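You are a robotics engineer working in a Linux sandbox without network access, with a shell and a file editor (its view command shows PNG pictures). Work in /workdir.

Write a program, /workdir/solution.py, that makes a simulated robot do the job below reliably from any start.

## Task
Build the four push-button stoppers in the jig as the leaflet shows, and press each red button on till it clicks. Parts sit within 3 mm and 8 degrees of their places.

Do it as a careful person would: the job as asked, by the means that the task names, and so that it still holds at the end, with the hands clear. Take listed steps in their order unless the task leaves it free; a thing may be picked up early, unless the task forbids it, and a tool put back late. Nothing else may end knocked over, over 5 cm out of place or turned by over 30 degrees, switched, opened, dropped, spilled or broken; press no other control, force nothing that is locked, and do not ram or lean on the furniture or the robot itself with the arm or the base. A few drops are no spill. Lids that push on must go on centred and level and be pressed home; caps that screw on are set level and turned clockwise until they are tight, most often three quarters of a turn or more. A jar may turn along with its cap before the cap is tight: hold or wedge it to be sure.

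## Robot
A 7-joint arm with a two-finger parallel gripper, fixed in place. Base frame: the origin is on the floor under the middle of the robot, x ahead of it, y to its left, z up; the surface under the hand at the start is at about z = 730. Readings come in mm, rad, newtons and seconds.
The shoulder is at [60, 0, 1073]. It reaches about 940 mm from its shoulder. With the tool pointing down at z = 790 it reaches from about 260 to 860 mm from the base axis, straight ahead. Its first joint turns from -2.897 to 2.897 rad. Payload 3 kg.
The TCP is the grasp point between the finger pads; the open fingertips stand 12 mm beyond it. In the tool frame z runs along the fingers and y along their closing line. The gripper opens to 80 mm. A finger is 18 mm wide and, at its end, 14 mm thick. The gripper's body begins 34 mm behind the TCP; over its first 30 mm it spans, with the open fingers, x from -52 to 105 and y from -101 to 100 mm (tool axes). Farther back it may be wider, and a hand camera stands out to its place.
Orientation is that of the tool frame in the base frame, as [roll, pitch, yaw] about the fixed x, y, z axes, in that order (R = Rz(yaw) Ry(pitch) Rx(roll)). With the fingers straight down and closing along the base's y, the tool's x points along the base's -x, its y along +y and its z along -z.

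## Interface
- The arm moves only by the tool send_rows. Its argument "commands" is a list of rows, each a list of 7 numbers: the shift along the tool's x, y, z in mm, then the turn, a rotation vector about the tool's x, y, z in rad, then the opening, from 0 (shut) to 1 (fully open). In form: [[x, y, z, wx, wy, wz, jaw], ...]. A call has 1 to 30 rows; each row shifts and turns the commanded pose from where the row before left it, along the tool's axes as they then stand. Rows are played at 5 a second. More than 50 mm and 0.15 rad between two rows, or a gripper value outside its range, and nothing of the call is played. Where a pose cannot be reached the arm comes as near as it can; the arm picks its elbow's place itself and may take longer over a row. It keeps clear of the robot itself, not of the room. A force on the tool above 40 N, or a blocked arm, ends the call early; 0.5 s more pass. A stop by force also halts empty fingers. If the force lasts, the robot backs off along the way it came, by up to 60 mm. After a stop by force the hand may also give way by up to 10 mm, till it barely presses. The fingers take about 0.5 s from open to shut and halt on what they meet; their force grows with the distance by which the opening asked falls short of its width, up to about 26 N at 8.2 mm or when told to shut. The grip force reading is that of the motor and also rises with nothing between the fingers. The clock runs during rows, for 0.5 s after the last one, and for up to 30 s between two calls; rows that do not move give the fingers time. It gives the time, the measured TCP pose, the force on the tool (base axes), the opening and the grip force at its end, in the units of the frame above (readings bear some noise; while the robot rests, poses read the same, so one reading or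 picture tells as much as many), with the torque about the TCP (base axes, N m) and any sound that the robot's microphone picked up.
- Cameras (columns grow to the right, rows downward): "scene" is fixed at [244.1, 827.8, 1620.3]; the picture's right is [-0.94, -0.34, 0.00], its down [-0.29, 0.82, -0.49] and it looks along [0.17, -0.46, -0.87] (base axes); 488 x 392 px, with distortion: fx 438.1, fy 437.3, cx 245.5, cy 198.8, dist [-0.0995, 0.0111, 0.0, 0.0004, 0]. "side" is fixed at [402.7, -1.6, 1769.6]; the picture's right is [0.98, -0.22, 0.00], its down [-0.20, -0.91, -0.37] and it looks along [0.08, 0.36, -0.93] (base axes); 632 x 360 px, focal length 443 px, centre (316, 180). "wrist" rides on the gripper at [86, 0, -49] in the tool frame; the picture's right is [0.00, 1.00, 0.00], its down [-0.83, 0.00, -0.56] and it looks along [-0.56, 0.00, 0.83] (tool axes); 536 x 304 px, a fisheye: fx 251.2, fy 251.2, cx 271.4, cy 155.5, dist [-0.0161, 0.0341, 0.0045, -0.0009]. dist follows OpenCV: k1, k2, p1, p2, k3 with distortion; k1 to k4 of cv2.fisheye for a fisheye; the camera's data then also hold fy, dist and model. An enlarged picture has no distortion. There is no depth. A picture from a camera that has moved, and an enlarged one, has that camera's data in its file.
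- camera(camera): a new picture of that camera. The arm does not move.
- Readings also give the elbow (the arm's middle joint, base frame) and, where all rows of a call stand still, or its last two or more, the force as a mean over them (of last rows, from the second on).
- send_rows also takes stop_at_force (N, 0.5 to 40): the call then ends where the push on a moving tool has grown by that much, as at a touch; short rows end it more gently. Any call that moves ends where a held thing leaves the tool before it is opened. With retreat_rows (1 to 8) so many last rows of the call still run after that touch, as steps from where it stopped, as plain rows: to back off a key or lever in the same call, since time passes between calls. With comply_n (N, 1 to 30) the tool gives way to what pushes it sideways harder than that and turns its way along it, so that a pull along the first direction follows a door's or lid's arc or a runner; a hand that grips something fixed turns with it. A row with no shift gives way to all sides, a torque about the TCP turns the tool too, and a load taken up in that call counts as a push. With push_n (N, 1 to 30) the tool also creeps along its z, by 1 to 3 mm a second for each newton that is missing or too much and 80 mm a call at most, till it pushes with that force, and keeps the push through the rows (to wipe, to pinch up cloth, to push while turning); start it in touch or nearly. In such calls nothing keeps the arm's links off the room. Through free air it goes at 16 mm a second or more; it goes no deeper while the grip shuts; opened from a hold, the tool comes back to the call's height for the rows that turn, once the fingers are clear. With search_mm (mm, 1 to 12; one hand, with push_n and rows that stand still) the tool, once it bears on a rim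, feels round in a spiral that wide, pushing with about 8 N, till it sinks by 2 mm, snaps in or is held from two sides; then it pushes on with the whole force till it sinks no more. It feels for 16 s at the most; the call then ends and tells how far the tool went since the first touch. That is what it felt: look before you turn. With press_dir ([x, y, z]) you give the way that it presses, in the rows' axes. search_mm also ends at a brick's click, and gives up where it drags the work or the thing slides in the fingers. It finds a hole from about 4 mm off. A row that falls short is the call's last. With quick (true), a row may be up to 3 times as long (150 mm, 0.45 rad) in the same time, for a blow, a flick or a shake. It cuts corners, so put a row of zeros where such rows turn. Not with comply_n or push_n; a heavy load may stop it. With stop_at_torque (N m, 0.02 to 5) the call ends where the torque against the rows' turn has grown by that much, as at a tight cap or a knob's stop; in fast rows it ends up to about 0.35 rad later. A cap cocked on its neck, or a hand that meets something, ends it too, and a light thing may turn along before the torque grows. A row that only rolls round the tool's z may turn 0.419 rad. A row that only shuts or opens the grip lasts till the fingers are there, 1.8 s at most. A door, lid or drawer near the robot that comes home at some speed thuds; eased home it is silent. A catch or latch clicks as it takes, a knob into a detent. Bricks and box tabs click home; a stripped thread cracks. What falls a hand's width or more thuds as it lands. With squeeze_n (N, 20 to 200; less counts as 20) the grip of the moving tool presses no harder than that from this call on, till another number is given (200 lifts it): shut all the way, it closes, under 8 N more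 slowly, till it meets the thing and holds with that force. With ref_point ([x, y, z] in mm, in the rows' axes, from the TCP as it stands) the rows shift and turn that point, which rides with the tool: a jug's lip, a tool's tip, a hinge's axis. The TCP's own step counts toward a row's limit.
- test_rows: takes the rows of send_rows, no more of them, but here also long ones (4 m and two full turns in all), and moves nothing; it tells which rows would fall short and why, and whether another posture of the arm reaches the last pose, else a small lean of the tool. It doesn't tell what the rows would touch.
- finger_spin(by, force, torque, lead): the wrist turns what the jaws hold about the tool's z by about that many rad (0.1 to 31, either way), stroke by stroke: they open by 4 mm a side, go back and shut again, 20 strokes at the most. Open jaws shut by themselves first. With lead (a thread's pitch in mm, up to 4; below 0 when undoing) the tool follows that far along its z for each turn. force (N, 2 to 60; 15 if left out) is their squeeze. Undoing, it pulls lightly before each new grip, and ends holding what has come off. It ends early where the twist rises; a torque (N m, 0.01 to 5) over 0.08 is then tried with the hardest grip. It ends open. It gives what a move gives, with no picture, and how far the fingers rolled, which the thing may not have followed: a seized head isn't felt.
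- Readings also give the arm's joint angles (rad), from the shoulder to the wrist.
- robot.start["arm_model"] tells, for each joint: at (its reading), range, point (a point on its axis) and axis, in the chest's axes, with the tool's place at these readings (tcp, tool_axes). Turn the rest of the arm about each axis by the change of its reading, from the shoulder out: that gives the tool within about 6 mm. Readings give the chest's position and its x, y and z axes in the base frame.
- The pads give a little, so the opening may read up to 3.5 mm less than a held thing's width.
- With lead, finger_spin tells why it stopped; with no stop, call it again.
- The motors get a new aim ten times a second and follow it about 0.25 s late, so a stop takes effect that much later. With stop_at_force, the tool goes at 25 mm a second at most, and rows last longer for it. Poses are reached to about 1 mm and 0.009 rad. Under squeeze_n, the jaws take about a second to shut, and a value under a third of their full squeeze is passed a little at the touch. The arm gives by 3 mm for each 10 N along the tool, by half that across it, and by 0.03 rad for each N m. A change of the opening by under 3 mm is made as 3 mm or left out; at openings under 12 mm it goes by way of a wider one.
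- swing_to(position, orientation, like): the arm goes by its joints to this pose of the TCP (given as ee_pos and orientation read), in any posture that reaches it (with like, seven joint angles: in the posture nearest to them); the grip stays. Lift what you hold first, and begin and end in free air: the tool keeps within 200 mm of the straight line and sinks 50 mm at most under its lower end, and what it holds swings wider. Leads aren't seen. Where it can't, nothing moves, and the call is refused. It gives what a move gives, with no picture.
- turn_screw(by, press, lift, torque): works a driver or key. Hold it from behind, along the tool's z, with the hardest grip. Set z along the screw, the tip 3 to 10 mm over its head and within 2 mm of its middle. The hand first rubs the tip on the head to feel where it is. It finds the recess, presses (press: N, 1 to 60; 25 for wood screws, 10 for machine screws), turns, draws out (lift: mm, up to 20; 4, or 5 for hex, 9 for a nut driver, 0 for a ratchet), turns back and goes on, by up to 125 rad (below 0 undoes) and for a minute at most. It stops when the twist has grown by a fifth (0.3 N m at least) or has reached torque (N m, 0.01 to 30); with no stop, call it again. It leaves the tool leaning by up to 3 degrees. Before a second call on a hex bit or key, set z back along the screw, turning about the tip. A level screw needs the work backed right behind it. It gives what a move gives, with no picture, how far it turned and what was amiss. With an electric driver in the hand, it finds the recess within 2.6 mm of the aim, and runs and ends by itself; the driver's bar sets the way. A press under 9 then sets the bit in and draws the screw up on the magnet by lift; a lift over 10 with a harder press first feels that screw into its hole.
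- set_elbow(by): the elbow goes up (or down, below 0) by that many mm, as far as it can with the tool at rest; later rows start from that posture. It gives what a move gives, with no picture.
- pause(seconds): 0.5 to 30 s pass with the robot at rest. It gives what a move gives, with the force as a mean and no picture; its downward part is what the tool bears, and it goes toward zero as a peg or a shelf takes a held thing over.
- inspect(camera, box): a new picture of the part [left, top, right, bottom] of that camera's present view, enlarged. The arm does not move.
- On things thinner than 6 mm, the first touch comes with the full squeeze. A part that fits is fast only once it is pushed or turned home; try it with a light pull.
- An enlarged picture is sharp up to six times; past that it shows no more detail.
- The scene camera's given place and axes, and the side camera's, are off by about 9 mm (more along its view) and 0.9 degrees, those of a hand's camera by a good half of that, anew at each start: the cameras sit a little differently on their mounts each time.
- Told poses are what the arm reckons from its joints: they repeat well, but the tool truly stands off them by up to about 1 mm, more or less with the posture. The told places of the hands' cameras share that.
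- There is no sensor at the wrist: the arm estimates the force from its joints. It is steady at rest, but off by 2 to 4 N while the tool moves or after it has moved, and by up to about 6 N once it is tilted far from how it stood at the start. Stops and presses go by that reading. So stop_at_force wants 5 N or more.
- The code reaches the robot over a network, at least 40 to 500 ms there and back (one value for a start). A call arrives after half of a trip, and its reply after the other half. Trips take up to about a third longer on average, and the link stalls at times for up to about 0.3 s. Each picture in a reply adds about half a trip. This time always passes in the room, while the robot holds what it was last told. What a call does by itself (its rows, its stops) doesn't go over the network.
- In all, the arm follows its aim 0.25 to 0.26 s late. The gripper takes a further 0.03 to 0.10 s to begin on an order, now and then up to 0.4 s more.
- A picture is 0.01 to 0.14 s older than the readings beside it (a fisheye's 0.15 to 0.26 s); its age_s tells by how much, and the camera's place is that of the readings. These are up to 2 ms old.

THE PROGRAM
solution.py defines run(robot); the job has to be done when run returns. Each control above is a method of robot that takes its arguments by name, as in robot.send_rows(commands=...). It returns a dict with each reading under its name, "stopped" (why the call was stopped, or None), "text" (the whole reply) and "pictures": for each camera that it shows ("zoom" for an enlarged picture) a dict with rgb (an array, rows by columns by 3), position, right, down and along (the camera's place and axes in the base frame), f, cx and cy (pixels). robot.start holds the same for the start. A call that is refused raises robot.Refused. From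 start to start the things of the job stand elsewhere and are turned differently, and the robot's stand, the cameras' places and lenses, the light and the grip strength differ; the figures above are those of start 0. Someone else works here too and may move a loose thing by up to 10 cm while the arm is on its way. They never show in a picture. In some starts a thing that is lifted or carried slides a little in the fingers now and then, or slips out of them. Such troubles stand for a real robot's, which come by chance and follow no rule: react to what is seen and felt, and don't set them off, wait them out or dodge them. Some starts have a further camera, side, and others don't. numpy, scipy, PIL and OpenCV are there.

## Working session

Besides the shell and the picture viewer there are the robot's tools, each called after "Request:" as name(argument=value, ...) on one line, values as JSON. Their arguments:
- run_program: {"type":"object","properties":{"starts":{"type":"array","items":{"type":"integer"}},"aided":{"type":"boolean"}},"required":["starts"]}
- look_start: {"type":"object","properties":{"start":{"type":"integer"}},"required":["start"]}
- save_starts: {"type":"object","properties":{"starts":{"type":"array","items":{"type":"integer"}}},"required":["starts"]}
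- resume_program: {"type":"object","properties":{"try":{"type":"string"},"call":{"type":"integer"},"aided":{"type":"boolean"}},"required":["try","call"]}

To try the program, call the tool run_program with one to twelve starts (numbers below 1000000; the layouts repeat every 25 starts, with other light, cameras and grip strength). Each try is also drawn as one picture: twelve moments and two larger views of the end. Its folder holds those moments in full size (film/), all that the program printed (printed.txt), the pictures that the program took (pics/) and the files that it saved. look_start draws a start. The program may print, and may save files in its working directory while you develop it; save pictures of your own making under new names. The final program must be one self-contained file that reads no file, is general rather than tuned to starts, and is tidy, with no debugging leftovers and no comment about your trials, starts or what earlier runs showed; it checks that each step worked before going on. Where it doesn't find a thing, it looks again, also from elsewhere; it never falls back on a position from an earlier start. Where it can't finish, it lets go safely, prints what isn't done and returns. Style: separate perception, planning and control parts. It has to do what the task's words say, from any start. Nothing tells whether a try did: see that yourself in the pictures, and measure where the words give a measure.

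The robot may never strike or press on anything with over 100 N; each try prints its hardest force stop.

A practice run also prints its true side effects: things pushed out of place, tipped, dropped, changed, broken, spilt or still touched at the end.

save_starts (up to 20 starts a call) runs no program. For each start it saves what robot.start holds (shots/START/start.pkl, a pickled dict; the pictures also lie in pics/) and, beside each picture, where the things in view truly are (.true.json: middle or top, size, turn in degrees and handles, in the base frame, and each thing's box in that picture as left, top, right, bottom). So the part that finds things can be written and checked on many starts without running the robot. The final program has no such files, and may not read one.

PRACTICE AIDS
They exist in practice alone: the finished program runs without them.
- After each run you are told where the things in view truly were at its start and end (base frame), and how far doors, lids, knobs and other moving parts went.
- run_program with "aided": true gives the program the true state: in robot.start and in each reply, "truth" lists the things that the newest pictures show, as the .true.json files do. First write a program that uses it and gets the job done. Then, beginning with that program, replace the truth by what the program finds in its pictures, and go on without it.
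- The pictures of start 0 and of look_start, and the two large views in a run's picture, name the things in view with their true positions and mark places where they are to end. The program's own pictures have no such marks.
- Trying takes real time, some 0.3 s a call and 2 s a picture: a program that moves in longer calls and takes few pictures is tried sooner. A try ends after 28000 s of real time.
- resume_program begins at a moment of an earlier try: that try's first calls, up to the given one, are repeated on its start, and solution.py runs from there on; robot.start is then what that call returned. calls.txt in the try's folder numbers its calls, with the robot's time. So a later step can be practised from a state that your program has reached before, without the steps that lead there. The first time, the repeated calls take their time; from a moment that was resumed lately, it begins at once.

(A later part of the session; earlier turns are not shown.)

View /tmp/a.png

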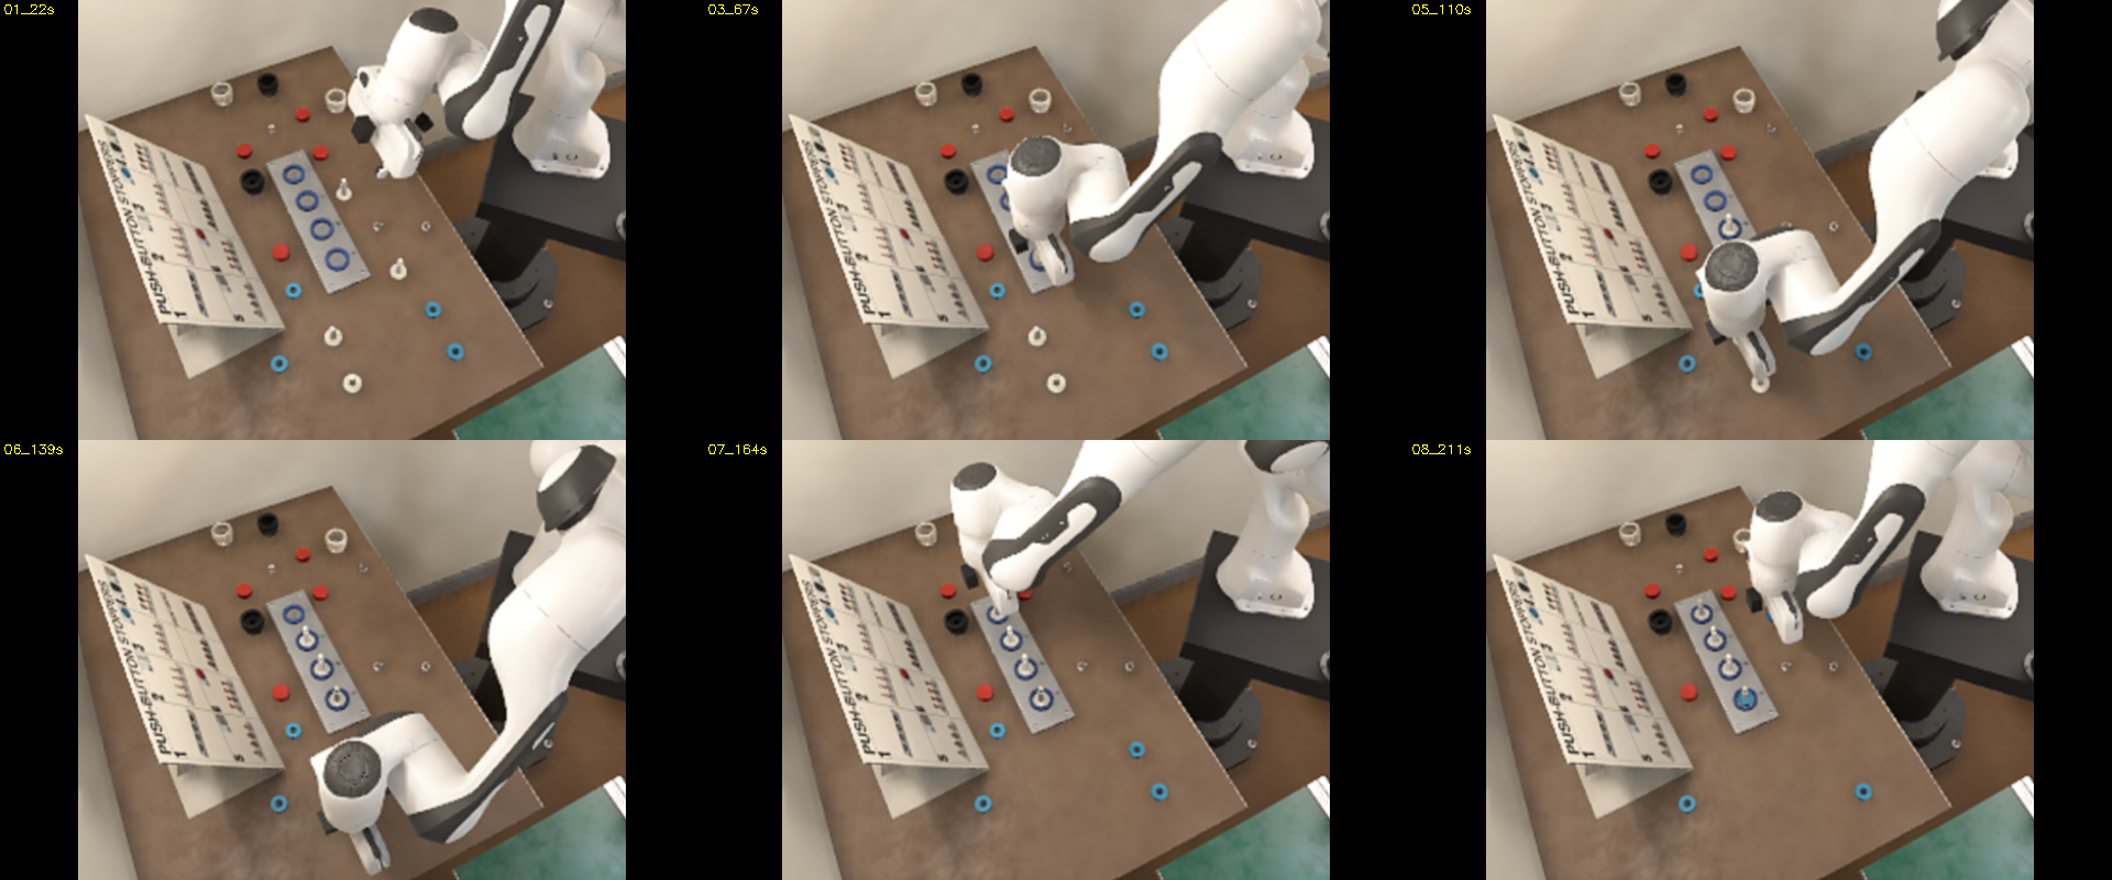

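```bash
cd /workdir; ls; wc -l src/*; cat mk.sh; cat src/a_model.py
```

```text
dev
mk.sh
pics
runs
shots
solution.py
src
start0
  298 src/a_model.py
  357 src/b_perception.py
  170 src/c_planning.py
  398 src/d_control.py
   70 src/z_dev.py
 1293 total
#!/bin/sh
cd /workdir
if [ "$1" = final ]; then cat src/a_model.py src/b_perception.py src/c_planning.py src/d_control.py > solution.py
else cat src/a_model.py src/b_perception.py src/c_planning.py src/d_control.py src/z_dev.py $1 > solution.py; fi
python3 -c "import ast;ast.parse(open('solution.py').read())"; wc -l solution.py
"""Builds the four push-button stoppers in the jig, step by step as the leaflet shows.

Lengths are in mm, angles in rad and forces in N. Places are in the base frame.
"""
from dataclasses import dataclass, field, replace

import cv2
import numpy as np
from scipy.ndimage import map_coordinates
from scipy.optimize import least_squares, minimize
from scipy.spatial.transform import Rotation

# ======================================================================================
# The things of the job
# ======================================================================================

X, Y, UP = np.eye(3)
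TABLE_HEIGHT = 730.0
WORK_AREA = (-455.0, 455.0, -243.0, 330.0)    # left, right, near, far, from the jig's middle
PLATE_LENGTH, PLATE_WIDTH, PLATE_HEIGHT = 340.0, 92.0, 10.0
NEST_PITCH = 75.0
CARD_WIDTH, CARD_LENGTH, CARD_LEAN = 425.0, 305.0, np.radians(30)


def unit(vector):
    return vector / (np.linalg.norm(vector, axis=-1, keepdims=True) + 1e-12)


def heading(angle):
    """Level unit vectors at these azimuths."""
    return np.stack([np.cos(angle), np.sin(angle), np.zeros_like(angle)], -1)


def azimuth(vector):
    return float(np.arctan2(vector[1], vector[0]))


def turn(rotation_vector):
    return Rotation.from_rotvec(rotation_vector).as_matrix()


def level_distance(a, b):
    return float(np.linalg.norm(a[:2] - b[:2]))


def lattice(*axes):
    """All combinations of the given coordinates, as rows."""
    return np.stack(np.meshgrid(*axes, indexing="ij"), -1).reshape(-1, len(axes)).astype(float)


class Turned:
    """A solid of revolution about z, given by its (r, z) outline."""

    def __init__(self, outline, crisp_from=0.0):
        self.outline = np.array(outline, float)
        self.radius, self.height = self.outline.max(0)
        self.crisp_from = crisp_from          # edges under this height are not matched
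        self.variants = [self]
        section = np.zeros((int(self.height * 10) + 2, int(self.radius * 10) + 2), np.uint8)
        cv2.fillPoly(section, [np.round(self.outline * 160).astype(np.int32)], 1, shift=4)
        self.section = cv2.erode(section, np.ones((3, 3), np.uint8)) > 0
        rim = heading(np.linspace(0, 2 * np.pi, 16, endpoint=False))
        self.skin = np.vstack([rim * np.flatnonzero(section[round(z * 10)]).max() / 10 + z * UP
                               for z in np.linspace(0, self.height, int(self.height / 4) + 2)])

    def contains(self, points):
        rows, columns = self.section.shape
        r = np.round(np.hypot(points[..., 0], points[..., 1]) * 10).astype(int)
        z = np.round(points[..., 2] * 10).astype(int)
        within = (z > 0) & (z < rows) & (r < columns)
        return within & self.section[np.clip(z, 0, rows - 1), np.minimum(r, columns - 1)]

    def edges(self, eye, step):
        """Points and tangents of the rims and outlines that are seen from eye."""
        points, tangents = [], []
        eye_radius = np.hypot(eye[0], eye[1])
        for (r, z), (next_r, next_z) in zip(self.outline, np.roll(self.outline, -1, 0)):
            if r <= 0 or z < self.crisp_from:
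                continue
            angles = np.linspace(0, 2 * np.pi, max(12, int(2 * np.pi * r / step)), endpoint=False)
            points.append(r * heading(angles) + z * UP)
            tangents.append(heading(angles + np.pi / 2))
            if next_r == r and next_z - z > 2.5 and eye_radius > r:
                wall = np.outer(np.arange(z + step, next_z - step / 2, step), UP)
                for side in (-1, 1):
                    points.append(wall + r * heading(azimuth(eye) + side * np.arccos(r / eye_radius)))
                    tangents.append(np.tile(UP, (len(wall), 1)))
        points, tangents = np.vstack(points), np.vstack(tangents)
        rays = points[:, None] + unit(eye - points)[:, None] * 0.25 * 1.12 ** np.arange(50)[:, None]
        seen = ~self.contains(rays).any(1)
        return points[seen], tangents[seen]


class Coil(Turned):
    """The spring: a sleeve as a solid, a helix of wire to the eye."""

    TURNS, WIRE = 5, 0.72

    def __init__(self, phase=None):
        super().__init__([(6.3, 0), (7.9, 0), (7.9, 13.6), (6.3, 13.6)])
        self.phase = phase
        if phase is None:
            self.variants = [Coil(p) for p in np.arange(8) * np.pi / 4]

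    def edges(self, eye, step):
        turns = np.arange(0, self.TURNS, step / 40) - self.TURNS / 2
        rise = np.interp(abs(turns), [0, .25, .75, 1.25, 1.75, 2.25, 2.5], [0, .8, 2.35, 3.8, 5.15, 5.8, 6.0])
        wire = 7.1 * heading(2 * np.pi * turns + self.phase) + np.outer(6.8 + np.sign(turns) * rise, UP)
        tangents, sight = unit(np.gradient(wire, axis=0)), unit(eye - wire)
        across = self.WIRE * unit(np.cross(tangents, sight))
        points, tangents, sight = np.vstack([wire + across, wire - across]), np.tile(tangents, (2, 1)), np.tile(sight, (2, 1))
        gaps = wire[None] - points[:, None]
        ahead = (gaps * sight[:, None]).sum(-1)
        covered = (ahead > 1.5) & ((gaps ** 2).sum(-1) - ahead ** 2 < self.WIRE ** 2)
        seen = ~covered.any(1)
        return points[seen], tangents[seen]


STEM_OUTLINE = [(0, 0), (15.4, 0), (16, 0.6), (16, 4), (5.8, 4), (5.8, 42.2), (5.2, 43), (4.8, 43),
                (4.8, 54.6), (3.4, 56), (0, 56)]
STEM_TIP = Turned(STEM_OUTLINE, crisp_from=41)
NEST_RING = Turned([(16.6, 0), (24, 0), (24, 8.3), (23.3, 9), (18.2, 9), (16.6, 7.4)])
BODY_SHAPE = Turned([(6.3, 0), (19, 0), (20.5, 2), (20.5, 19), (24, 19), (25, 20), (25, 37), (24, 38),
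                     (18.9, 38), (17.7, 36.8), (17.7, 22), (6.3, 22)], crisp_from=20)


@dataclass(frozen=True, eq=False)
class Kind:
    name: str
    shape: Turned
    width: float          # across the place where it is held
    grip: float           # height of the TCP over its foot while it is held
    squeeze: float
    seat: float           # height of its foot over the plate when it is home
    let_go: float         # the same where the fingers open; from there it slides home
    face: tuple           # height, inner and outer radius of the face that shows from above
    tint: tuple           # weights of log red, green and blue that set it off from the table
    contrast: float       # the least that it stands out by


STEM = Kind("stem", Turned(STEM_OUTLINE), 11.6, 38, 200, 0, 1, (4, 7, 14.5), (0, 0, 1), 0.25)
SEAL = Kind("seal", Turned([(7.4, 0), (14.2, 0), (15, 0.8), (15, 8.2), (14.2, 9), (7.4, 9), (6.4, 8), (6.4, 1)]),
            30, 13.7, 20, 4, 17, (9, 8, 13.5), (-1, 0, 1), 0.5)
CREAM_BODY = Kind("cream body", BODY_SHAPE, 50, 30, 200, 13, 14.5, (38, 19.5, 23.5), (0, 0, 1), 0.2)
BLACK_BODY = Kind("black body", BODY_SHAPE, 50, 30, 200, 13, 14.5, (38, 12, 23.5), (-1, 0, 0), 0.35)
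SPRING = Kind("spring", Coil(), 15.8, 14.5, 20, 35, 50, (7, 0, 9), (0, 0, 0), 0.02)
BUTTON = Kind("button", Turned([(0, 0), (15.6, 0), (17, 1.4), (17, 15.5), (15.4, 17), (0, 17)]),
              34, 17.5, 200, 50, 50, (17, 0, 14), (1, -0.5, -0.5), 0.2)
KINDS = (CREAM_BODY, BLACK_BODY, STEM, SEAL, BUTTON, SPRING)


@dataclass(eq=False)
class Part:
    """A part at a pose: foot is the middle of its underside, the last of its axes points up it."""
    kind: Kind
    foot: np.ndarray
    axes: np.ndarray = field(default_factory=lambda: np.eye(3))
    score: float = 0.0

    @property
    def middle(self):
        return self.foot + self.axes[:, 2] * self.kind.shape.height / 2

    def skin(self):
        return self.foot + self.kind.shape.skin @ self.axes.T

    def contains(self, points):
        return self.kind.shape.contains((points - self.foot) @ self.axes)


@dataclass(eq=False)
class Nest:
    name: str
    floor: np.ndarray
    axis: np.ndarray                              # where the next part is to be centred
    parts: list = field(default_factory=list)

    def contains(self, points):
        inside = NEST_RING.contains(points - self.floor)
        for part in self.parts:
            inside |= part.contains(points)
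        return inside

    def skin(self):
        return np.vstack([self.floor + NEST_RING.skin] + [part.skin() for part in self.parts])


class Jig:
    """The plate with its four nests. It gives the frame (right, away, up) of the table."""

    def __init__(self, origin, facing):
        self.origin, self.facing = np.array(origin, float), facing
        self.axes = np.stack([heading(facing - np.pi / 2), heading(facing), UP], 1)
        self.table = self.origin[2]
        floors = [self.place([(i - 1.5) * NEST_PITCH, 0, PLATE_HEIGHT]) for i in range(4)]
        self.nests = [Nest(name, floor, floor.copy()) for name, floor in zip("ABCD", floors)]

    def place(self, local):
        return self.origin + np.asarray(local, float) @ self.axes.T

    def local(self, points):
        return (points - self.origin) @ self.axes

    def plate(self):
        return self.place(lattice(np.linspace(-0.5, 0.5, 35) * PLATE_LENGTH,
                                  np.linspace(-0.5, 0.5, 10) * PLATE_WIDTH, [PLATE_HEIGHT]))


@dataclass
class Card:
    """The leaflet, a card that leans back on a prop; foot is the middle of its lower edge."""
    foot: np.ndarray
    facing: float
    lean: float = CARD_LEAN

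    def place(self, right, up):
        slope = heading(self.facing) * np.sin(self.lean) + UP * np.cos(self.lean)
        return self.foot + np.multiply.outer(right, heading(self.facing - np.pi / 2)) + np.multiply.outer(up, slope)

    def skin(self):
        right, up = lattice(np.linspace(-0.5, 0.5, 36) * CARD_WIDTH, np.linspace(0, CARD_LENGTH, 26)).T
        front = self.place(right, up)
        ends = front[abs(right) > 0.49 * CARD_WIDTH]
        behind = [ends + heading(self.facing) * depth for depth in np.arange(15, 230, 15)]
        behind = [p[(p - self.foot) @ heading(self.facing) < 230] for p in behind]
        return np.vstack([front] + behind)


@dataclass
class Scene:
    """What is known of the table."""
    jig: Jig
    card: Card
    loose: list = field(default_factory=list)


@dataclass
class Pose:
    """A pose of the tool whose closing line is level.

    The hand camera looks towards the azimuth yaw; lean swings the fingers that way.
    """
    at: np.ndarray
    yaw: float
    lean: float = 0.0

    @property
    def axes(self):
        return turn(self.yaw * UP) @ turn(-self.lean * Y) @ np.diag([-1.0, 1.0, -1.0])

    def moved(self, shift):
        return replace(self, at=self.at + shift)

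    def at_height(self, z):
        return self.moved((z - self.at[2]) * UP)

    def towards(self, other, share):
        return Pose(self.at + share * (other.at - self.at), self.yaw + share * (other.yaw - self.yaw),
                    self.lean + share * (other.lean - self.lean))

    def steps_to(self, other, step, angle):
        swing = np.hypot(other.yaw - self.yaw, other.lean - self.lean)
        count = int(np.ceil(max(np.linalg.norm(other.at - self.at) / step, swing / angle, 1e-6)))
        return [self.towards(other, (i + 1) / count) for i in range(count)]


def finger_boxes(opening):
    """Lower and upper corners of the fingers' pads and shanks in the tool frame."""
    half = opening / 2
    return np.array([[(-9, half, -9), (9, half + 14, 12)], [(-9, -half - 14, -9), (9, -half, 12)],
                     [(-11, half, -34), (11, half + 27, -9)], [(-11, -half - 27, -34), (11, -half, -9)]], float)


HAND_BOXES = np.array([[(-32, -102, -110), (32, 102, -34)],        # palm
                       [(66, -22, -110), (108, 22, -35)],          # camera
                       [(-55, -25, -110), (66, 25, -43)],          # its bracket
                       [(-50, -50, -280), (50, 50, -100)]], float)  # wrist


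def box_corners(box):
    return lattice(*box.T)


@dataclass
class Fingers:
    """The fingers as something that hides part of a picture."""
    pose: Pose
    opening: float

    def contains(self, points):
        local = ((points - self.pose.at) @ self.pose.axes)[..., None, :]
        boxes = finger_boxes(self.opening)
        return ((local > boxes[:, 0] - [1.5, 0, 0]) & (local < boxes[:, 1] + [1.5, 0, 1])).all(-1).any(-1)

    def hulls(self):
        return [self.pose.at + box_corners(box + [[-2], [2]]) @ self.pose.axes.T for box in finger_boxes(self.opening)]
```

```bash
cd /workdir; cat src/b_perception.py
```

```text
# ======================================================================================
# Perception
# ======================================================================================

SLIDE = np.eye(6)[:2]         # twists (shift, turn) of a part that stays upright at its height
GOOD_FIT = 0.4                # share of its edges that confirms a part where it is expected
SURE_FIT = 0.5                # and that shows a part where none was known


class View:
    """A picture with its camera; correction is the mount's error (shift, turn) in the camera's axes."""

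    def __init__(self, picture, correction=np.zeros(6)):
        self.rgb = np.asarray(picture["rgb"])
        self.size = np.array(self.rgb.shape[1::-1])
        self.focal = np.array([picture["f"], picture.get("fy", picture["f"])])
        self.centre = np.array([picture["cx"], picture["cy"]]) - 0.5
        self.model, self.dist = picture.get("model"), picture.get("dist")
        left, _, right = np.linalg.svd(np.array([picture["right"], picture["down"], picture["along"]], float).T)
        self.told = np.array(picture["position"], float), left @ right
        self.log = np.log(self.rgb.astype(np.float32) + 20)
        self.slopes = {}
        self.correct(correction)

    def correct(self, correction):
        position, axes = self.told
        self.eye, self.axes = position + axes @ correction[:3], axes @ turn(correction[3:])
        return self

    def project(self, points):
        local = (np.asarray(points, float) - self.eye) @ self.axes
        if self.model == "fisheye":
            off_axis = np.linalg.norm(local[..., :2], axis=-1, keepdims=True)
            angle = np.minimum(np.arctan2(off_axis, local[..., 2:]), 1.5)
            flat = unit(local[..., :2]) * angle * np.polyval([*self.dist[3::-1], 1], angle ** 2)
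        else:
            flat = local[..., :2] / np.maximum(local[..., 2:], 1.0)
            if self.model is not None:
                square = np.minimum((flat ** 2).sum(-1, keepdims=True), 1.2)
                flat = flat * np.polyval([self.dist[4], self.dist[1], self.dist[0], 1], square)
        return flat * self.focal + self.centre

    def shows(self, pixels, margin=3):
        return ((pixels >= margin) & (pixels <= self.size - 1 - margin)).all(-1)

    def scale(self, point):
        """Pixels to a millimetre at a point."""
        return self.focal[0] / max((point - self.eye) @ self.axes[:, 2], 20.0)

    def edge_strength(self, pixels, normals, blur):
        blur = 1.4 ** max(0, round(np.log(blur) / np.log(1.4)))
        if blur not in self.slopes:
            smooth = cv2.GaussianBlur(self.log, (0, 0), blur) * (blur / 8)
            self.slopes[blur] = cv2.Sobel(smooth, -1, 1, 0), cv2.Sobel(smooth, -1, 0, 1)
        across, down = (read(slope, pixels) for slope in self.slopes[blur])
        return np.linalg.norm(across * normals[..., :1] + down * normals[..., 1:], axis=-1)

    def normals(self, points, tangents):
        pixels = self.project(points)
        along = unit(self.project(points + 0.1 * tangents) - pixels)
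        return pixels, np.stack([along[:, 1], -along[:, 0]], -1)

    def paint(self, mask, points, value, grow=0):
        hull = cv2.convexHull(np.clip(self.project(points), -2e4, 2e4).astype(np.int32))
        cv2.fillConvexPoly(mask, hull, value)
        if grow:
            cv2.polylines(mask, [hull], True, value, int(2 * grow) + 1)


def read(image, pixels):
    """The image's values at a two-dimensional array of pixels."""
    pixels = pixels.astype(np.float32)
    return cv2.remap(image, pixels[..., 0], pixels[..., 1], cv2.INTER_LINEAR)


def annulus(inner, outer, cell):
    span = np.arange(-int(outer / cell), int(outer / cell) + 1) * cell
    radius = np.hypot(*np.meshgrid(span, span))
    mask = ((radius >= inner) & (radius <= outer)).astype(np.float32)
    return mask / mask.sum()


def peaks(response, least, spacing, count):
    """Indices of the highest local maxima."""
    found = np.argwhere((response == cv2.dilate(response, np.ones((spacing, spacing)))) & (response > least))
    return [tuple(index) for index in found[np.argsort(-response[tuple(found.T)])][:count]]


def blueness(rgb):
    rgb = rgb.astype(np.float32)
    return np.clip((rgb[..., 2] - rgb[..., :2].mean(-1)) / (rgb.mean(-1) + 25), 0, 0.6)


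def find_jig(view, table):
    """The row of four blue nests, roughly, or None."""
    cell = 3.0
    xs, ys = np.arange(-300, 1100, cell), np.arange(-1000, 1000, cell)
    ground = lattice(xs, ys, [table + PLATE_HEIGHT + 2]).reshape(len(xs), len(ys), 3)
    blue = read(blueness(view.rgb), view.project(ground))
    response = cv2.filter2D(blue, -1, annulus(16, 25, cell)) - (
        cv2.filter2D(blue, -1, annulus(0, 11, cell)) + cv2.filter2D(blue, -1, annulus(29, 33, cell))) / 2
    rings = np.array(peaks(response, 0.03, 9, 14), float)
    rows = []
    for i, first in enumerate(rings):
        for last in rings[:i]:
            if abs(np.linalg.norm(last - first) * cell - 3 * NEST_PITCH) < 25:
                strength = map_coordinates(response, np.linspace(first, last, 4).T, order=1)
                rows.append((strength.mean() + strength.min(), strength.min(), first, last))
    if not rows:
        return None
    _, weakest, first, last = max(rows, key=lambda row: row[0])
    if weakest < 0.01:
        return None
    origin = np.array([*((first + last) / 2 * cell + [xs[0], ys[0]]), table])
    facing = azimuth(last - first) + np.pi / 2
    return Jig(origin, azimuth(heading(facing) * np.sign(heading(facing) @ origin)))


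def nest_edges(jig, eye):
    """Points where the nests stand against the bright plate, and the directions off the blue."""
    points, outward = [], []
    arc = np.linspace(-1.2, 1.2, 24)
    for nest in jig.nests:
        near = azimuth(eye - nest.floor)
        for radius, z, angles, sign in ((24, 8.3, near + np.pi + arc, 1), (24, 0, near + arc, 1),
                                        (16.6, 7.4, near + 0.6 * arc, -1), (16.6, 0, near + np.pi + 0.6 * arc, -1)):
            points.append(nest.floor + radius * heading(angles) + z * UP)
            outward.append(sign * heading(angles))
    return np.vstack(points), np.vstack(outward)


def calibrate(views, jig):
    """The hand camera's mounting error and the exact jig, from views of the empty nests.

    Also gives the median distance, in pixels, of the edges from where they should be.
    """
    def unpack(state):
        return state[:6], Jig(jig.origin + state[6:9], jig.facing + state[9])

    rim = np.vstack([nest.floor + 21 * heading(np.linspace(0, 2 * np.pi, 24)) + 4 * UP for nest in jig.nests])
    shifts = lattice(np.arange(-36, 37), np.arange(-36, 37))[:, None]
    seen = []
    for view in views:
        blue = cv2.GaussianBlur(np.minimum(blueness(view.rgb), 0.3), (0, 0), 3)
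        tried = view.project(rim) + shifts
        seen.append(tried[read(blue, tried).mean(1).argmax()])

    def coarse_misfit(state):
        errors = [(view.correct(state[:6]).project(rim + state[6:9]) - pixels).ravel() for view, pixels in zip(views, seen)]
        return np.concatenate(errors + [state[:3] * 0.3, state[3:6] * 200, state[8:9]])

    state = np.append(least_squares(coarse_misfit, np.zeros(9)).x, 0.0)
    brightness = [cv2.GaussianBlur(view.rgb[..., :2].sum(-1, dtype=np.float32), (0, 0), 0.7) for view in views]
    for reach in (8, 5, 3, 2, 2):
        correction, found = unpack(state)
        matches = []
        for view, image in zip(views, brightness):
            points, outward = nest_edges(found, view.correct(correction).eye)
            pixels, normals = view.normals(points, np.cross(UP, outward))
            normals *= np.sign(((view.project(points + 0.1 * outward) - pixels) * normals).sum(1))[:, None]
            offsets = np.arange(-reach - 0.5, reach + 0.51, 0.25)
            lines = pixels[:, None] + normals[:, None] * offsets[:, None]
            profile = map_coordinates(image, lines[..., ::-1].transpose(2, 0, 1), order=3)
            rise = profile[:, 4:] - profile[:, :-4]
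            best = rise.argmax(1)
            usable = (best > 0) & (best < rise.shape[1] - 1) & (rise.max(1) > 15) & view.shows(pixels, 10)
            matches.append((pixels + normals * offsets[2:-2][best][:, None], normals, usable))

        def misfit(state):
            correction, trial = unpack(state)
            errors = [((view.correct(correction).project(nest_edges(trial, view.eye)[0]) - pixels) * normals).sum(1)[usable]
                      for view, (pixels, normals, usable) in zip(views, matches)]
            return np.concatenate(errors + [np.full(20, trial.table - jig.table)])

        result = least_squares(misfit, state, loss="soft_l1", f_scale=0.5, x_scale=[1] * 3 + [0.003] * 3 + [1] * 3 + [0.01])
        state = result.x
    return (*unpack(state), float(np.median(abs(result.fun))) if len(result.fun) > 600 else np.inf)


def find_card(views, jig):
    """The leaflet, by its foot and lower sides against the dark table, or None."""
    images = [cv2.GaussianBlur(view.log[..., 2], (0, 0), 0.8) for view in views]
    along, up = np.linspace(-0.48, 0.48, 50) * CARD_WIDTH, np.linspace(5, 110, 15)

    def card_at(state):
        return Card(jig.place([state[0], state[1], 0]), jig.facing + state[2])

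    def misfit(state, gap):
        card, steps = card_at(state), []
        inner, outer = (np.vstack([card.place(along, np.full(50, 1 + inset))]
                                  + [card.place(np.full(15, side * (CARD_WIDTH / 2 - inset)), up) for side in (-1, 1)])
                        for inset in (gap, -gap))
        for view, image in zip(views, images):
            pixels = view.project(np.stack([inner, outer]))
            values = read(image, pixels)
            steps.append(np.clip(values[0] - values[1], -0.2, 0.5) * view.shows(pixels).all(0))
        return -np.mean(steps)

    guesses = lattice(np.arange(-200, 201, 16), np.arange(90, 300, 8), np.radians(np.arange(-15, 16, 3)))
    state = min(guesses, key=lambda guess: misfit(guess, 7))
    for gap in (5, 2.5):
        simplex = state + np.vstack([np.zeros(3), np.diag([1, 1, 0.004]) * gap])
        result = minimize(misfit, state, args=(gap,), method="Nelder-Mead", options={"initial_simplex": simplex})
        state = result.x
    return card_at(state) if result.fun < -0.2 else None


def read_body_order(view, card):
    """The bodies of nests A to D in the leaflet's step 4, each drawn over a red arrow, or None."""
    cell = 0.5
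    right, up = np.meshgrid(np.arange(100, 205, cell), np.arange(235, 165, -cell))
    panel = read(view.log, view.project(card.place(right, up)))
    panel = panel - np.percentile(panel.reshape(-1, 3), 75, axis=0)
    red = panel[..., 0] - panel[..., 1:].mean(-1)
    count, _, boxes, middles = cv2.connectedComponentsWithStats((red > max(0.25, 0.5 * red.max())).astype(np.uint8))
    arrows = sorted(range(1, count), key=lambda i: -boxes[i, cv2.CC_STAT_AREA])[:4]
    arrows.sort(key=lambda i: middles[i, 0])
    if len(arrows) < 4 or np.ptp(np.diff(middles[arrows, 0])) * cell > 4:
        return None
    shades = []
    for i in arrows:
        column, top = int(middles[i, 0]), boxes[i, cv2.CC_STAT_TOP]
        shades.append(np.mean(panel[max(0, top - 18):max(1, top - 4), max(0, column - 8):column + 9, 1]))
    ranked = np.sort(shades)
    if not ranked[2] - ranked[1] > 0.2:
        return None
    return [BLACK_BODY if shade <= ranked[1] else CREAM_BODY for shade in shades]


def visible_edges(view, shape, part, step, covers):
    """A shape's edges at a part's pose that the view shows, from its foot in the base's axes."""
    points, tangents = shape.edges((view.eye - part.foot) @ part.axes, step)
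    points, tangents = points @ part.axes.T, tangents @ part.axes.T
    seen = view.shows(view.project(points + part.foot))
    if covers:
        rays = (points + part.foot)[:, None] + unit(view.eye - points - part.foot)[:, None] * np.arange(1, 110, 1.5)[:, None]
        for cover in covers:
            seen &= ~cover.contains(rays).any(1)
    return points[seen], tangents[seen]


def search_shape(view, shape, part, reach, covers):
    """The part, shifted level by up to reach to where the shape meets most edges."""
    points, tangents = visible_edges(view, shape, part, 1.5, covers)
    if len(points) < 12:
        return replace(part, score=0.0)
    foot, (_, normals) = part.foot, view.normals(points + part.foot, tangents)
    for cell in (reach / 8, reach / 32):
        shifts = lattice(np.arange(-8, 9) * cell, np.arange(-8, 9) * cell, [0])[:, None]
        strength = view.edge_strength(view.project(points + foot + shifts), normals[None], cell * view.scale(foot) * 0.6)
        scores = (strength / (strength + 0.04)).mean(1)
        foot = foot + shifts[scores.argmax(), 0]
    return replace(part, foot=foot, score=scores.max())


def refine_shape(view, shape, part, twists, covers):
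    """The part, moved along the twists till the shape lies on the picture's edges."""
    points, tangents = visible_edges(view, shape, part, 0.7, covers)
    if len(points) < 25:
        return replace(part, score=0.0)
    middle, axes = part.middle, part.axes
    points, tangents = (points + part.foot - middle) @ axes, tangents @ axes
    index = np.arange(len(points))
    for spread in (4, 3, 2, 2, 1.5, 1.5):
        arms = points @ axes.T
        pixels, normals = view.normals(middle + arms, tangents @ axes.T)
        offsets = np.arange(-2 * spread, 2 * spread + 0.1, 0.25)
        strength = view.edge_strength(pixels[:, None] + normals[:, None] * offsets[:, None], normals[:, None], 1)
        inner, offsets = strength[:, 1:-1], offsets[1:-1]
        ridge = inner * ((inner >= strength[:, :-2]) & (inner > strength[:, 2:]))
        trust = ridge / (ridge + 0.03)
        best = (trust * np.exp(-0.5 * (offsets / spread) ** 2)).argmax(1)
        errors = offsets[best]
        weights = trust[index, best] ** 2 / (1 + (2 * errors / spread) ** 2)
        slopes = np.stack([((view.project(middle + arms + 0.01 * (twist[:3] + np.cross(twist[3:], arms))) - pixels)
                            * normals).sum(1) * 100 for twist in twists], 1)
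        step = np.linalg.solve(slopes.T @ (slopes * weights[:, None]) + np.eye(len(twists)), slopes.T @ (weights * errors)) @ twists
        middle, axes = middle + step[:3], turn(step[3:]) @ axes
    score = np.mean((abs(errors) < 1.5) & (ridge[index, best] > 0.015))
    return Part(part.kind, middle - axes[:, 2] * part.kind.shape.height / 2, axes, float(score))


def fit_part(view, part, reach, twists=SLIDE, covers=(), shape=None):
    """The part's pose in a view, from a guess; its score is the share of its edges that were found."""
    tries = [(search_shape(view, variant, part, reach, covers), variant) for variant in (shape or part.kind.shape).variants]
    tries.sort(key=lambda found: -found[0].score)
    return max((refine_shape(view, variant, found, twists, covers) for found, variant in tries[:3]), key=lambda fit: fit.score)


def open_ground(view, scene, fingers):
    """Mask of the picture without the jig, the leaflet and the fingers."""
    mask = np.ones(view.rgb.shape[:2], np.uint8)
    things = [scene.jig.plate(), scene.card.skin()] + [nest.skin() for nest in scene.jig.nests] + fingers.hulls()
    for points in things:
        ahead = points[(points - view.eye) @ view.axes[:, 2] > 15]
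        if len(ahead) > 2:
            view.paint(mask, ahead, 0, grow=2 * view.scale(scene.jig.origin))
    return mask


def roughness(view):
    """How much fine detail there is about each pixel."""
    grey = view.log.mean(-1)
    return np.minimum(abs(cv2.GaussianBlur(grey, (0, 0), 0.8) - cv2.GaussianBlur(grey, (0, 0), 3.0)), 0.2)


def likely_places(view, jig, kind, mask, area):
    """Feet of the places in an area where something stands out from the table as this kind does."""
    cell = 1.5
    height, inner, outer = kind.face
    rights, aways = np.arange(area[0] - 40, area[1] + 40, cell), np.arange(area[2] - 40, area[3] + 40, cell)
    local = lattice(rights, aways, [height]).reshape(len(rights), len(aways), 3)
    pixels = view.project(jig.place(local))
    feature = roughness(view) if kind is SPRING else view.log @ np.float32(kind.tint)
    feature = cv2.GaussianBlur(feature, (0, 0), max(0.5, 0.5 * view.scale(jig.place(local.mean((0, 1))))))
    valid = read(mask.astype(np.float32), pixels)
    values = read(feature, pixels) * valid
    means, shares = [], []
    for kernel in (annulus(inner, outer, cell), annulus(kind.shape.radius + 5, kind.shape.radius + 11, cell)):
        shares.append(cv2.filter2D(valid, -1, kernel))
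        means.append(cv2.filter2D(values, -1, kernel) / (shares[-1] + 1e-3))
    inside = ((local[..., :2] >= area[::2]) & (local[..., :2] <= area[1::2])).all(-1)
    response = (means[0] - (2 if kind is SPRING else 1) * means[1]) * ((shares[0] > 0.7) & (shares[1] > 0.35) & inside)
    return [jig.place(local[index] * [1, 1, 0]) for index in peaks(response, kind.contrast, 21, 6)]


def has_tint(view, part):
    """Whether the part's face has its kind's colour, set against the table around it."""
    height, inner, outer = part.kind.face
    rim = heading(np.linspace(0, 2 * np.pi, 36, endpoint=False))
    rings = part.foot + height * UP + np.multiply.outer([(inner + outer) / 2, part.kind.shape.radius + 6], rim)
    face, around = np.median(read(view.log, np.clip(view.project(rings), 0, view.size - 1)), axis=1)
    excess = face - around
    colourful = abs(excess[2] - excess[0] - 0.2) > 0.55
    return excess @ part.kind.tint > part.kind.contrast and not (colourful and part.kind in (STEM, CREAM_BODY))


def spot_parts(view, scene, fingers, area):
    """The parts that stand upright in an area (left, right, near, far) of the table."""
    mask, parts = open_ground(view, scene, fingers), []
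    for kinds in (KINDS[:-1], KINDS[-1:]):          # the slight springs are sought in what is left
        fits = [fit_part(view, Part(kind, foot), 4 if kind is SPRING else 12, covers=[fingers])
                for kind in kinds for foot in likely_places(view, scene.jig, kind, mask, area)]
        for part in sorted(fits, key=lambda fit: -fit.score * fit.kind.shape.radius ** 0.5):
            pixels = view.project(part.skin())
            if part.score < SURE_FIT or read(mask, pixels[None]).mean() < 0.7:
                continue
            if (part.kind is SPRING or has_tint(view, part)) and not any(overlap(part, other) for other in parts):
                parts.append(part)
                view.paint(mask, part.skin(), 0, grow=2 * view.scale(part.foot))
    return parts


def overlap(part, other):
    return level_distance(part.middle, other.middle) < 0.7 * (part.kind.shape.radius + other.kind.shape.radius)
```

```bash
cd /workdir; cat src/c_planning.py; cat src/z_dev.py
```

```text
# ======================================================================================
# Planning
# ======================================================================================

SHOULDER = np.array([60.0, 0.0, 1073.0])
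ARM_REACH = 714.0                         # from the shoulder to the wrist
WRIST_BACK, WRIST_ASIDE = 207.0, 88.0     # the wrist from the TCP, along and across the tool
YAW_RANGE = (-1.7, 3.35)                  # of the tool, from the arm's own direction
HOVER = 80.0                              # height of the TCP over the table that clears all loose parts
CARRY = 68.0                              # the same for the underside of a carried part


@dataclass
class Grasp:
    part: Part
    pose: Pose
    opening: float
    room: float = 0.0


@dataclass
class Hold:
    """A part in the fingers, with its pose in the tool frame."""
    kind: Kind
    foot: np.ndarray
    axes: np.ndarray

    @classmethod
    def of(cls, part, pose):
        return cls(part.kind, (part.foot - pose.at) @ pose.axes, pose.axes.T @ part.axes)

    def part(self, pose):
        return Part(self.kind, pose.at + pose.axes @ self.foot, pose.axes @ self.axes)

    def box(self):
        skin = self.foot + self.kind.shape.skin @ self.axes.T
        return np.array([skin.min(0), skin.max(0)])


def bearing(point):
    return azimuth(point - SHOULDER)


def reachable(pose):
    along = pose.axes[:, 2]
    to_shoulder = SHOULDER - (pose.at - WRIST_BACK * along)
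    axial = to_shoulder @ along
    stretch = np.hypot(axial, np.linalg.norm(to_shoulder - axial * along) - WRIST_ASIDE)
    return (stretch <= ARM_REACH and level_distance(pose.at, SHOULDER) > 215
            and YAW_RANGE[0] <= pose.yaw - bearing(pose.at) <= YAW_RANGE[1])


def obstacles(scene, without=None):
    """Points on everything that the hand could meet."""
    things = scene.jig.nests + [scene.card] + [part for part in scene.loose if part is not without]
    return np.vstack([scene.jig.plate()] + [thing.skin() for thing in things])


def room(poses, points, opening, hold=None):
    """The least distance of the hand, and of what it holds, from the points."""
    boxes = np.vstack([HAND_BOXES, finger_boxes(opening)] + ([hold.box()[None]] if hold else []))
    lower, upper = boxes[:, 0].min(0) - 30, boxes[:, 1].max(0) + 30
    least = 30.0
    for pose in poses:
        local = (points - pose.at) @ pose.axes
        local = local[((local > lower) & (local < upper)).all(1), None]
        gaps = np.maximum(np.maximum(boxes[:, 0] - local, local - boxes[:, 1]), 0)
        least = min(least, np.sqrt((gaps ** 2).sum(-1).min(initial=900.0)))
    return least


def lowest(pose, boxes):
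    return pose.at[2] + min((box_corners(box) @ pose.axes[2]).min() for box in boxes)


def descent(pose, table):
    """The poses on the way straight down to a pose."""
    return [pose] + pose.steps_to(pose.at_height(table + HOVER), 12, 1)


def grasp_options(part, table, lean):
    """Ways to take an upright part with the tool leaning so far."""
    for yaw in bearing(part.foot) + np.arange(YAW_RANGE[0] + 0.03, YAW_RANGE[1], np.radians(10)):
        pose = Pose(part.foot + part.kind.grip * UP, yaw, lean)
        pose = pose.moved(UP * max(0, table + 1.5 - lowest(pose, finger_boxes(0))))
        if not reachable(pose) and lean < -0.7:
            pose = pose.moved(3 * UP - 5 * heading(bearing(part.foot)))
        if reachable(pose) and lowest(pose, HAND_BOXES) > table + 6:
            yield from (Grasp(part, pose, part.kind.width + spare) for spare in (18, 9))


def plan_grasp(scene, part):
    """The best grasp: with room round it, the tool upright if it can be, and little turning."""
    points, table = obstacles(scene, without=part), scene.jig.table
    points = points[np.linalg.norm(points - part.foot, axis=1) < 330]
    best, best_merit = None, -np.inf
    for lean in np.radians([0, -15, 12, -25, 20, -35, -45]):
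        for grasp in grasp_options(part, table, lean):
            handicap = abs(grasp.pose.yaw - scene.jig.facing) + 3 * (lean != 0) + abs(lean) + (grasp.opening < part.kind.width + 12)
            if 2 * 7 - handicap > best_merit:
                grasp.room = room(descent(grasp.pose, table), points, grasp.opening)
                merit = 2 * min(grasp.room, 7) - handicap
                if grasp.room > 1 and merit > best_merit:
                    best, best_merit = grasp, merit
        if best and best.room > 4:
            break
    return best


def choose_grasp(scene, kind, near):
    """The grasp of the handiest known part of a kind, or None."""
    fallback = None
    for part in sorted((part for part in scene.loose if part.kind is kind), key=lambda part: level_distance(part.foot, near)):
        grasp = plan_grasp(scene, part)
        if grasp and grasp.pose.lean == 0 and grasp.room > 4:
            return grasp
        if grasp and (fallback is None or grasp.room > fallback.room):
            fallback = grasp
    return fallback


def plan_route(scene, start, goal, opening, hold):
    """Poses to pass on a short way to the goal that is in reach and clear, or None."""
    points, jig = obstacles(scene), scene.jig
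    front = jig.local(scene.card.foot)[1] - 150

    def before_card(pose):
        return pose.moved(-jig.axes[:, 1] * max(0, jig.local(pose.at)[1] - front))

    def drawn_in(pose):
        return pose.moved(-heading(bearing(pose.at)) * max(0, level_distance(pose.at, SHOULDER) - 660))

    routes = []
    for lift in (0, 15, 40, 90):
        z = max(start.at[2], goal.at[2]) + lift
        first, last = start.at_height(z), goal.at_height(z)
        routes.append([first, last, goal])
        for aside in (drawn_in, before_card, lambda pose: drawn_in(before_card(pose))):
            routes += [[first, aside(first), last, goal], [first, aside(last), last, goal],
                       [first, aside(first), aside(last), last, goal]]
    routes.sort(key=lambda route: sum(np.linalg.norm(b.at - a.at) for a, b in zip([start] + route, route)))
    margin = min(8.0, room([start, goal], points, opening, hold) - 0.5)
    for route in [[goal]] + routes:
        poses = [pose for a, b in zip([start] + route, route) for pose in a.steps_to(b, 12, 0.1)]
        if all(reachable(pose) for pose in poses if np.linalg.norm(pose.at - start.at) > 15) \
                and room(poses, points, opening, hold) >= margin:
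            return route
    return None


def plan_put_down(scene, hold, pose):
    """The nearest pose that stands a held part on bare table, where it is easy to take again."""
    jig, points = scene.jig, obstacles(scene)
    left, right, near, _ = WORK_AREA
    spots = jig.place(lattice(np.arange(left + 60, right - 59, 20), np.arange(near + 45, 100, 20), [0]))
    spots = [spot for spot in spots if 330 < level_distance(spot, SHOULDER) < 730]
    footprints = np.vstack([points[points[:, 2] < jig.table + 70], jig.plate()])[:, :2]
    for gap in (45, 25, 12):
        for spot in sorted(spots, key=lambda spot: level_distance(spot, pose.at)):
            if np.linalg.norm(footprints - spot[:2], axis=1).min() < hold.kind.shape.radius + gap:
                continue
            goal = Pose(spot, pose.yaw + (bearing(spot) - bearing(pose.at)) * (pose.lean != 0), pose.lean)
            goal = goal.moved(spot - hold.part(goal).foot)
            if reachable(goal) and room(descent(goal, jig.table), points, hold.kind.width + 14, hold) > 6:
                again = plan_grasp(scene, Part(hold.kind, spot))
                if again and again.pose.lean == 0 and again.room > 4:
                    return goal
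    return None




# ------------------------------------------------------------------ dev wrapper
import re as _re, time as _time, traceback as _tb, pickle as _pk, os as _os
_LOG = open('log.txt', 'w'); _N = [0]; _DEPTH = [0]; _CUR = [None]; _KEEP = []
def _log(*a): print(' ' * _DEPTH[0], *a, file=_LOG, flush=True)
def _f(x):
    if isinstance(x, Part): return f"<{x.kind.name} {x.foot.round(1).tolist()} ax{x.axes[:, 2].round(2).tolist() if x.axes[2, 2] < 0.9995 else ''} s{x.score:.2f}>"
    if isinstance(x, Pose): return f"<P {x.at.round(1).tolist()} y{np.degrees(x.yaw):.0f} l{np.degrees(x.lean):.0f}>"
    if isinstance(x, Grasp): return f"<G {_f(x.part)} {_f(x.pose)} o{x.opening:.0f} r{x.room:.1f}>"
    if isinstance(x, (Kind, Nest)): return x.name
    if isinstance(x, (list, tuple)): return '[' + ', '.join(_f(i) for i in x) + ']'
    if isinstance(x, np.ndarray): return str(x.round(2).tolist()) if x.size < 10 else 'arr'
    if isinstance(x, (float, np.floating)): return f'{x:.2f}'
    if isinstance(x, (int, str, bool, np.bool_, type(None))): return str(x)
    return type(x).__name__
class _Spy:
    def __init__(s, r): s.r = r; s.start = r.start; s.Refused = r.Refused
    def __getattr__(s, n):
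        f = getattr(s.r, n)
        def g(**k):
            l = f(**k); _N[0] += 1
            if n == 'send_rows':
                lines = [t[:150] for t in l['text'].split('\n') if not _re.match(r'(clock|ee_pos|orientation|ft_force|mean force|torque|grip_|joint|elbow|chest|stops so)', t)]
                _log(f"#{_N[0]} t{l['clock']} n{len(k['commands'])}", {a: b for a, b in k.items() if a != 'commands'} or '', l['ee_pos'], 'F', l['ft_force'], 'w', l['grip_width'], l['grip_force'], *lines)
            else: _log(f'#{_N[0]}', n)
            return l
        return g
def _trace(cls, name):
    f = getattr(cls, name)
    def g(self, *a, **k):
        _log('>', name, _f(a)); _DEPTH[0] += 1
        try: r = f(self, *a, **k)
        except Exception as e:
            _DEPTH[0] -= 1; _log('!', name, repr(e)); raise
        _DEPTH[0] -= 1
        if r is not None: _log('<', name, _f(r))
        return r
    setattr(cls, name, g)
for _n, _v in list(vars(Builder).items()):
    if callable(_v) and not _n.startswith('_') and _n not in ('over_nest', 'note', 'rise'): _trace(Builder, _n)
_shoot = HandCamera.shoot
def _shoot2(self, *a, **k):
    v = _shoot(self, *a, **k); v.n = _N[0]; b = _CUR[0]; fr = _tb.extract_stack()
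    v.why = [x.name for x in fr if x.name in vars(Builder)][-1]
    _os.makedirs('v', exist_ok=True); cv2.imwrite(f'v/{v.n:03d}_{v.why}.png', v.rgb[..., ::-1])
    P = lambda p: (p.kind.name, p.foot, p.axes, p.score)
    _KEEP.append(dict(n=v.n, why=v.why, told=v.told, focal=v.focal, centre=v.centre, corr=self.correction, pose=vars(self.arm.pose), width=self.arm.width,
                      hold=self.arm.hold and (self.arm.hold.kind.name, self.arm.hold.foot, self.arm.hold.axes),
                      scene=b.scene and dict(jig=(b.scene.jig.origin, b.scene.jig.facing), card=(b.scene.card.foot, b.scene.card.facing), loose=[P(p) for p in b.scene.loose],
                                             nests=[(n.axis, [P(p) for p in n.parts]) for n in b.scene.jig.nests])))
    return v
HandCamera.shoot = _shoot2
_fit = fit_part
def fit_part(view, part, *a, **k):
    r = _fit(view, part, *a, **k)
    if _tb.extract_stack()[-2].name in vars(Builder): _log('fit', _f(r), 'moved', _f(r.foot - part.foot), 'tip' if k.get('shape') else '')
    return r
_cal = calibrate
def calibrate(views, jig):
    r = _cal(views, jig); _log('CAL', _f(r[0][:3]), _f(np.degrees(r[0][3:])), _f(r[1].origin), _f(np.degrees(r[1].facing)), _f(r[2])); return r
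_init = Builder.__init__
def _init2(self, robot): _CUR[0] = self; _init(self, robot)
Builder.__init__ = _init2
_run = run
def run(robot):
    t = _time.time()
    try: _run(_Spy(robot))
    except Exception: _log(_tb.format_exc()); print(_tb.format_exc()[-600:])
    _pk.dump(_KEEP, open('views.pkl', 'wb')); _log('real', round(_time.time() - t), 'cpu', round(_time.process_time()))
```

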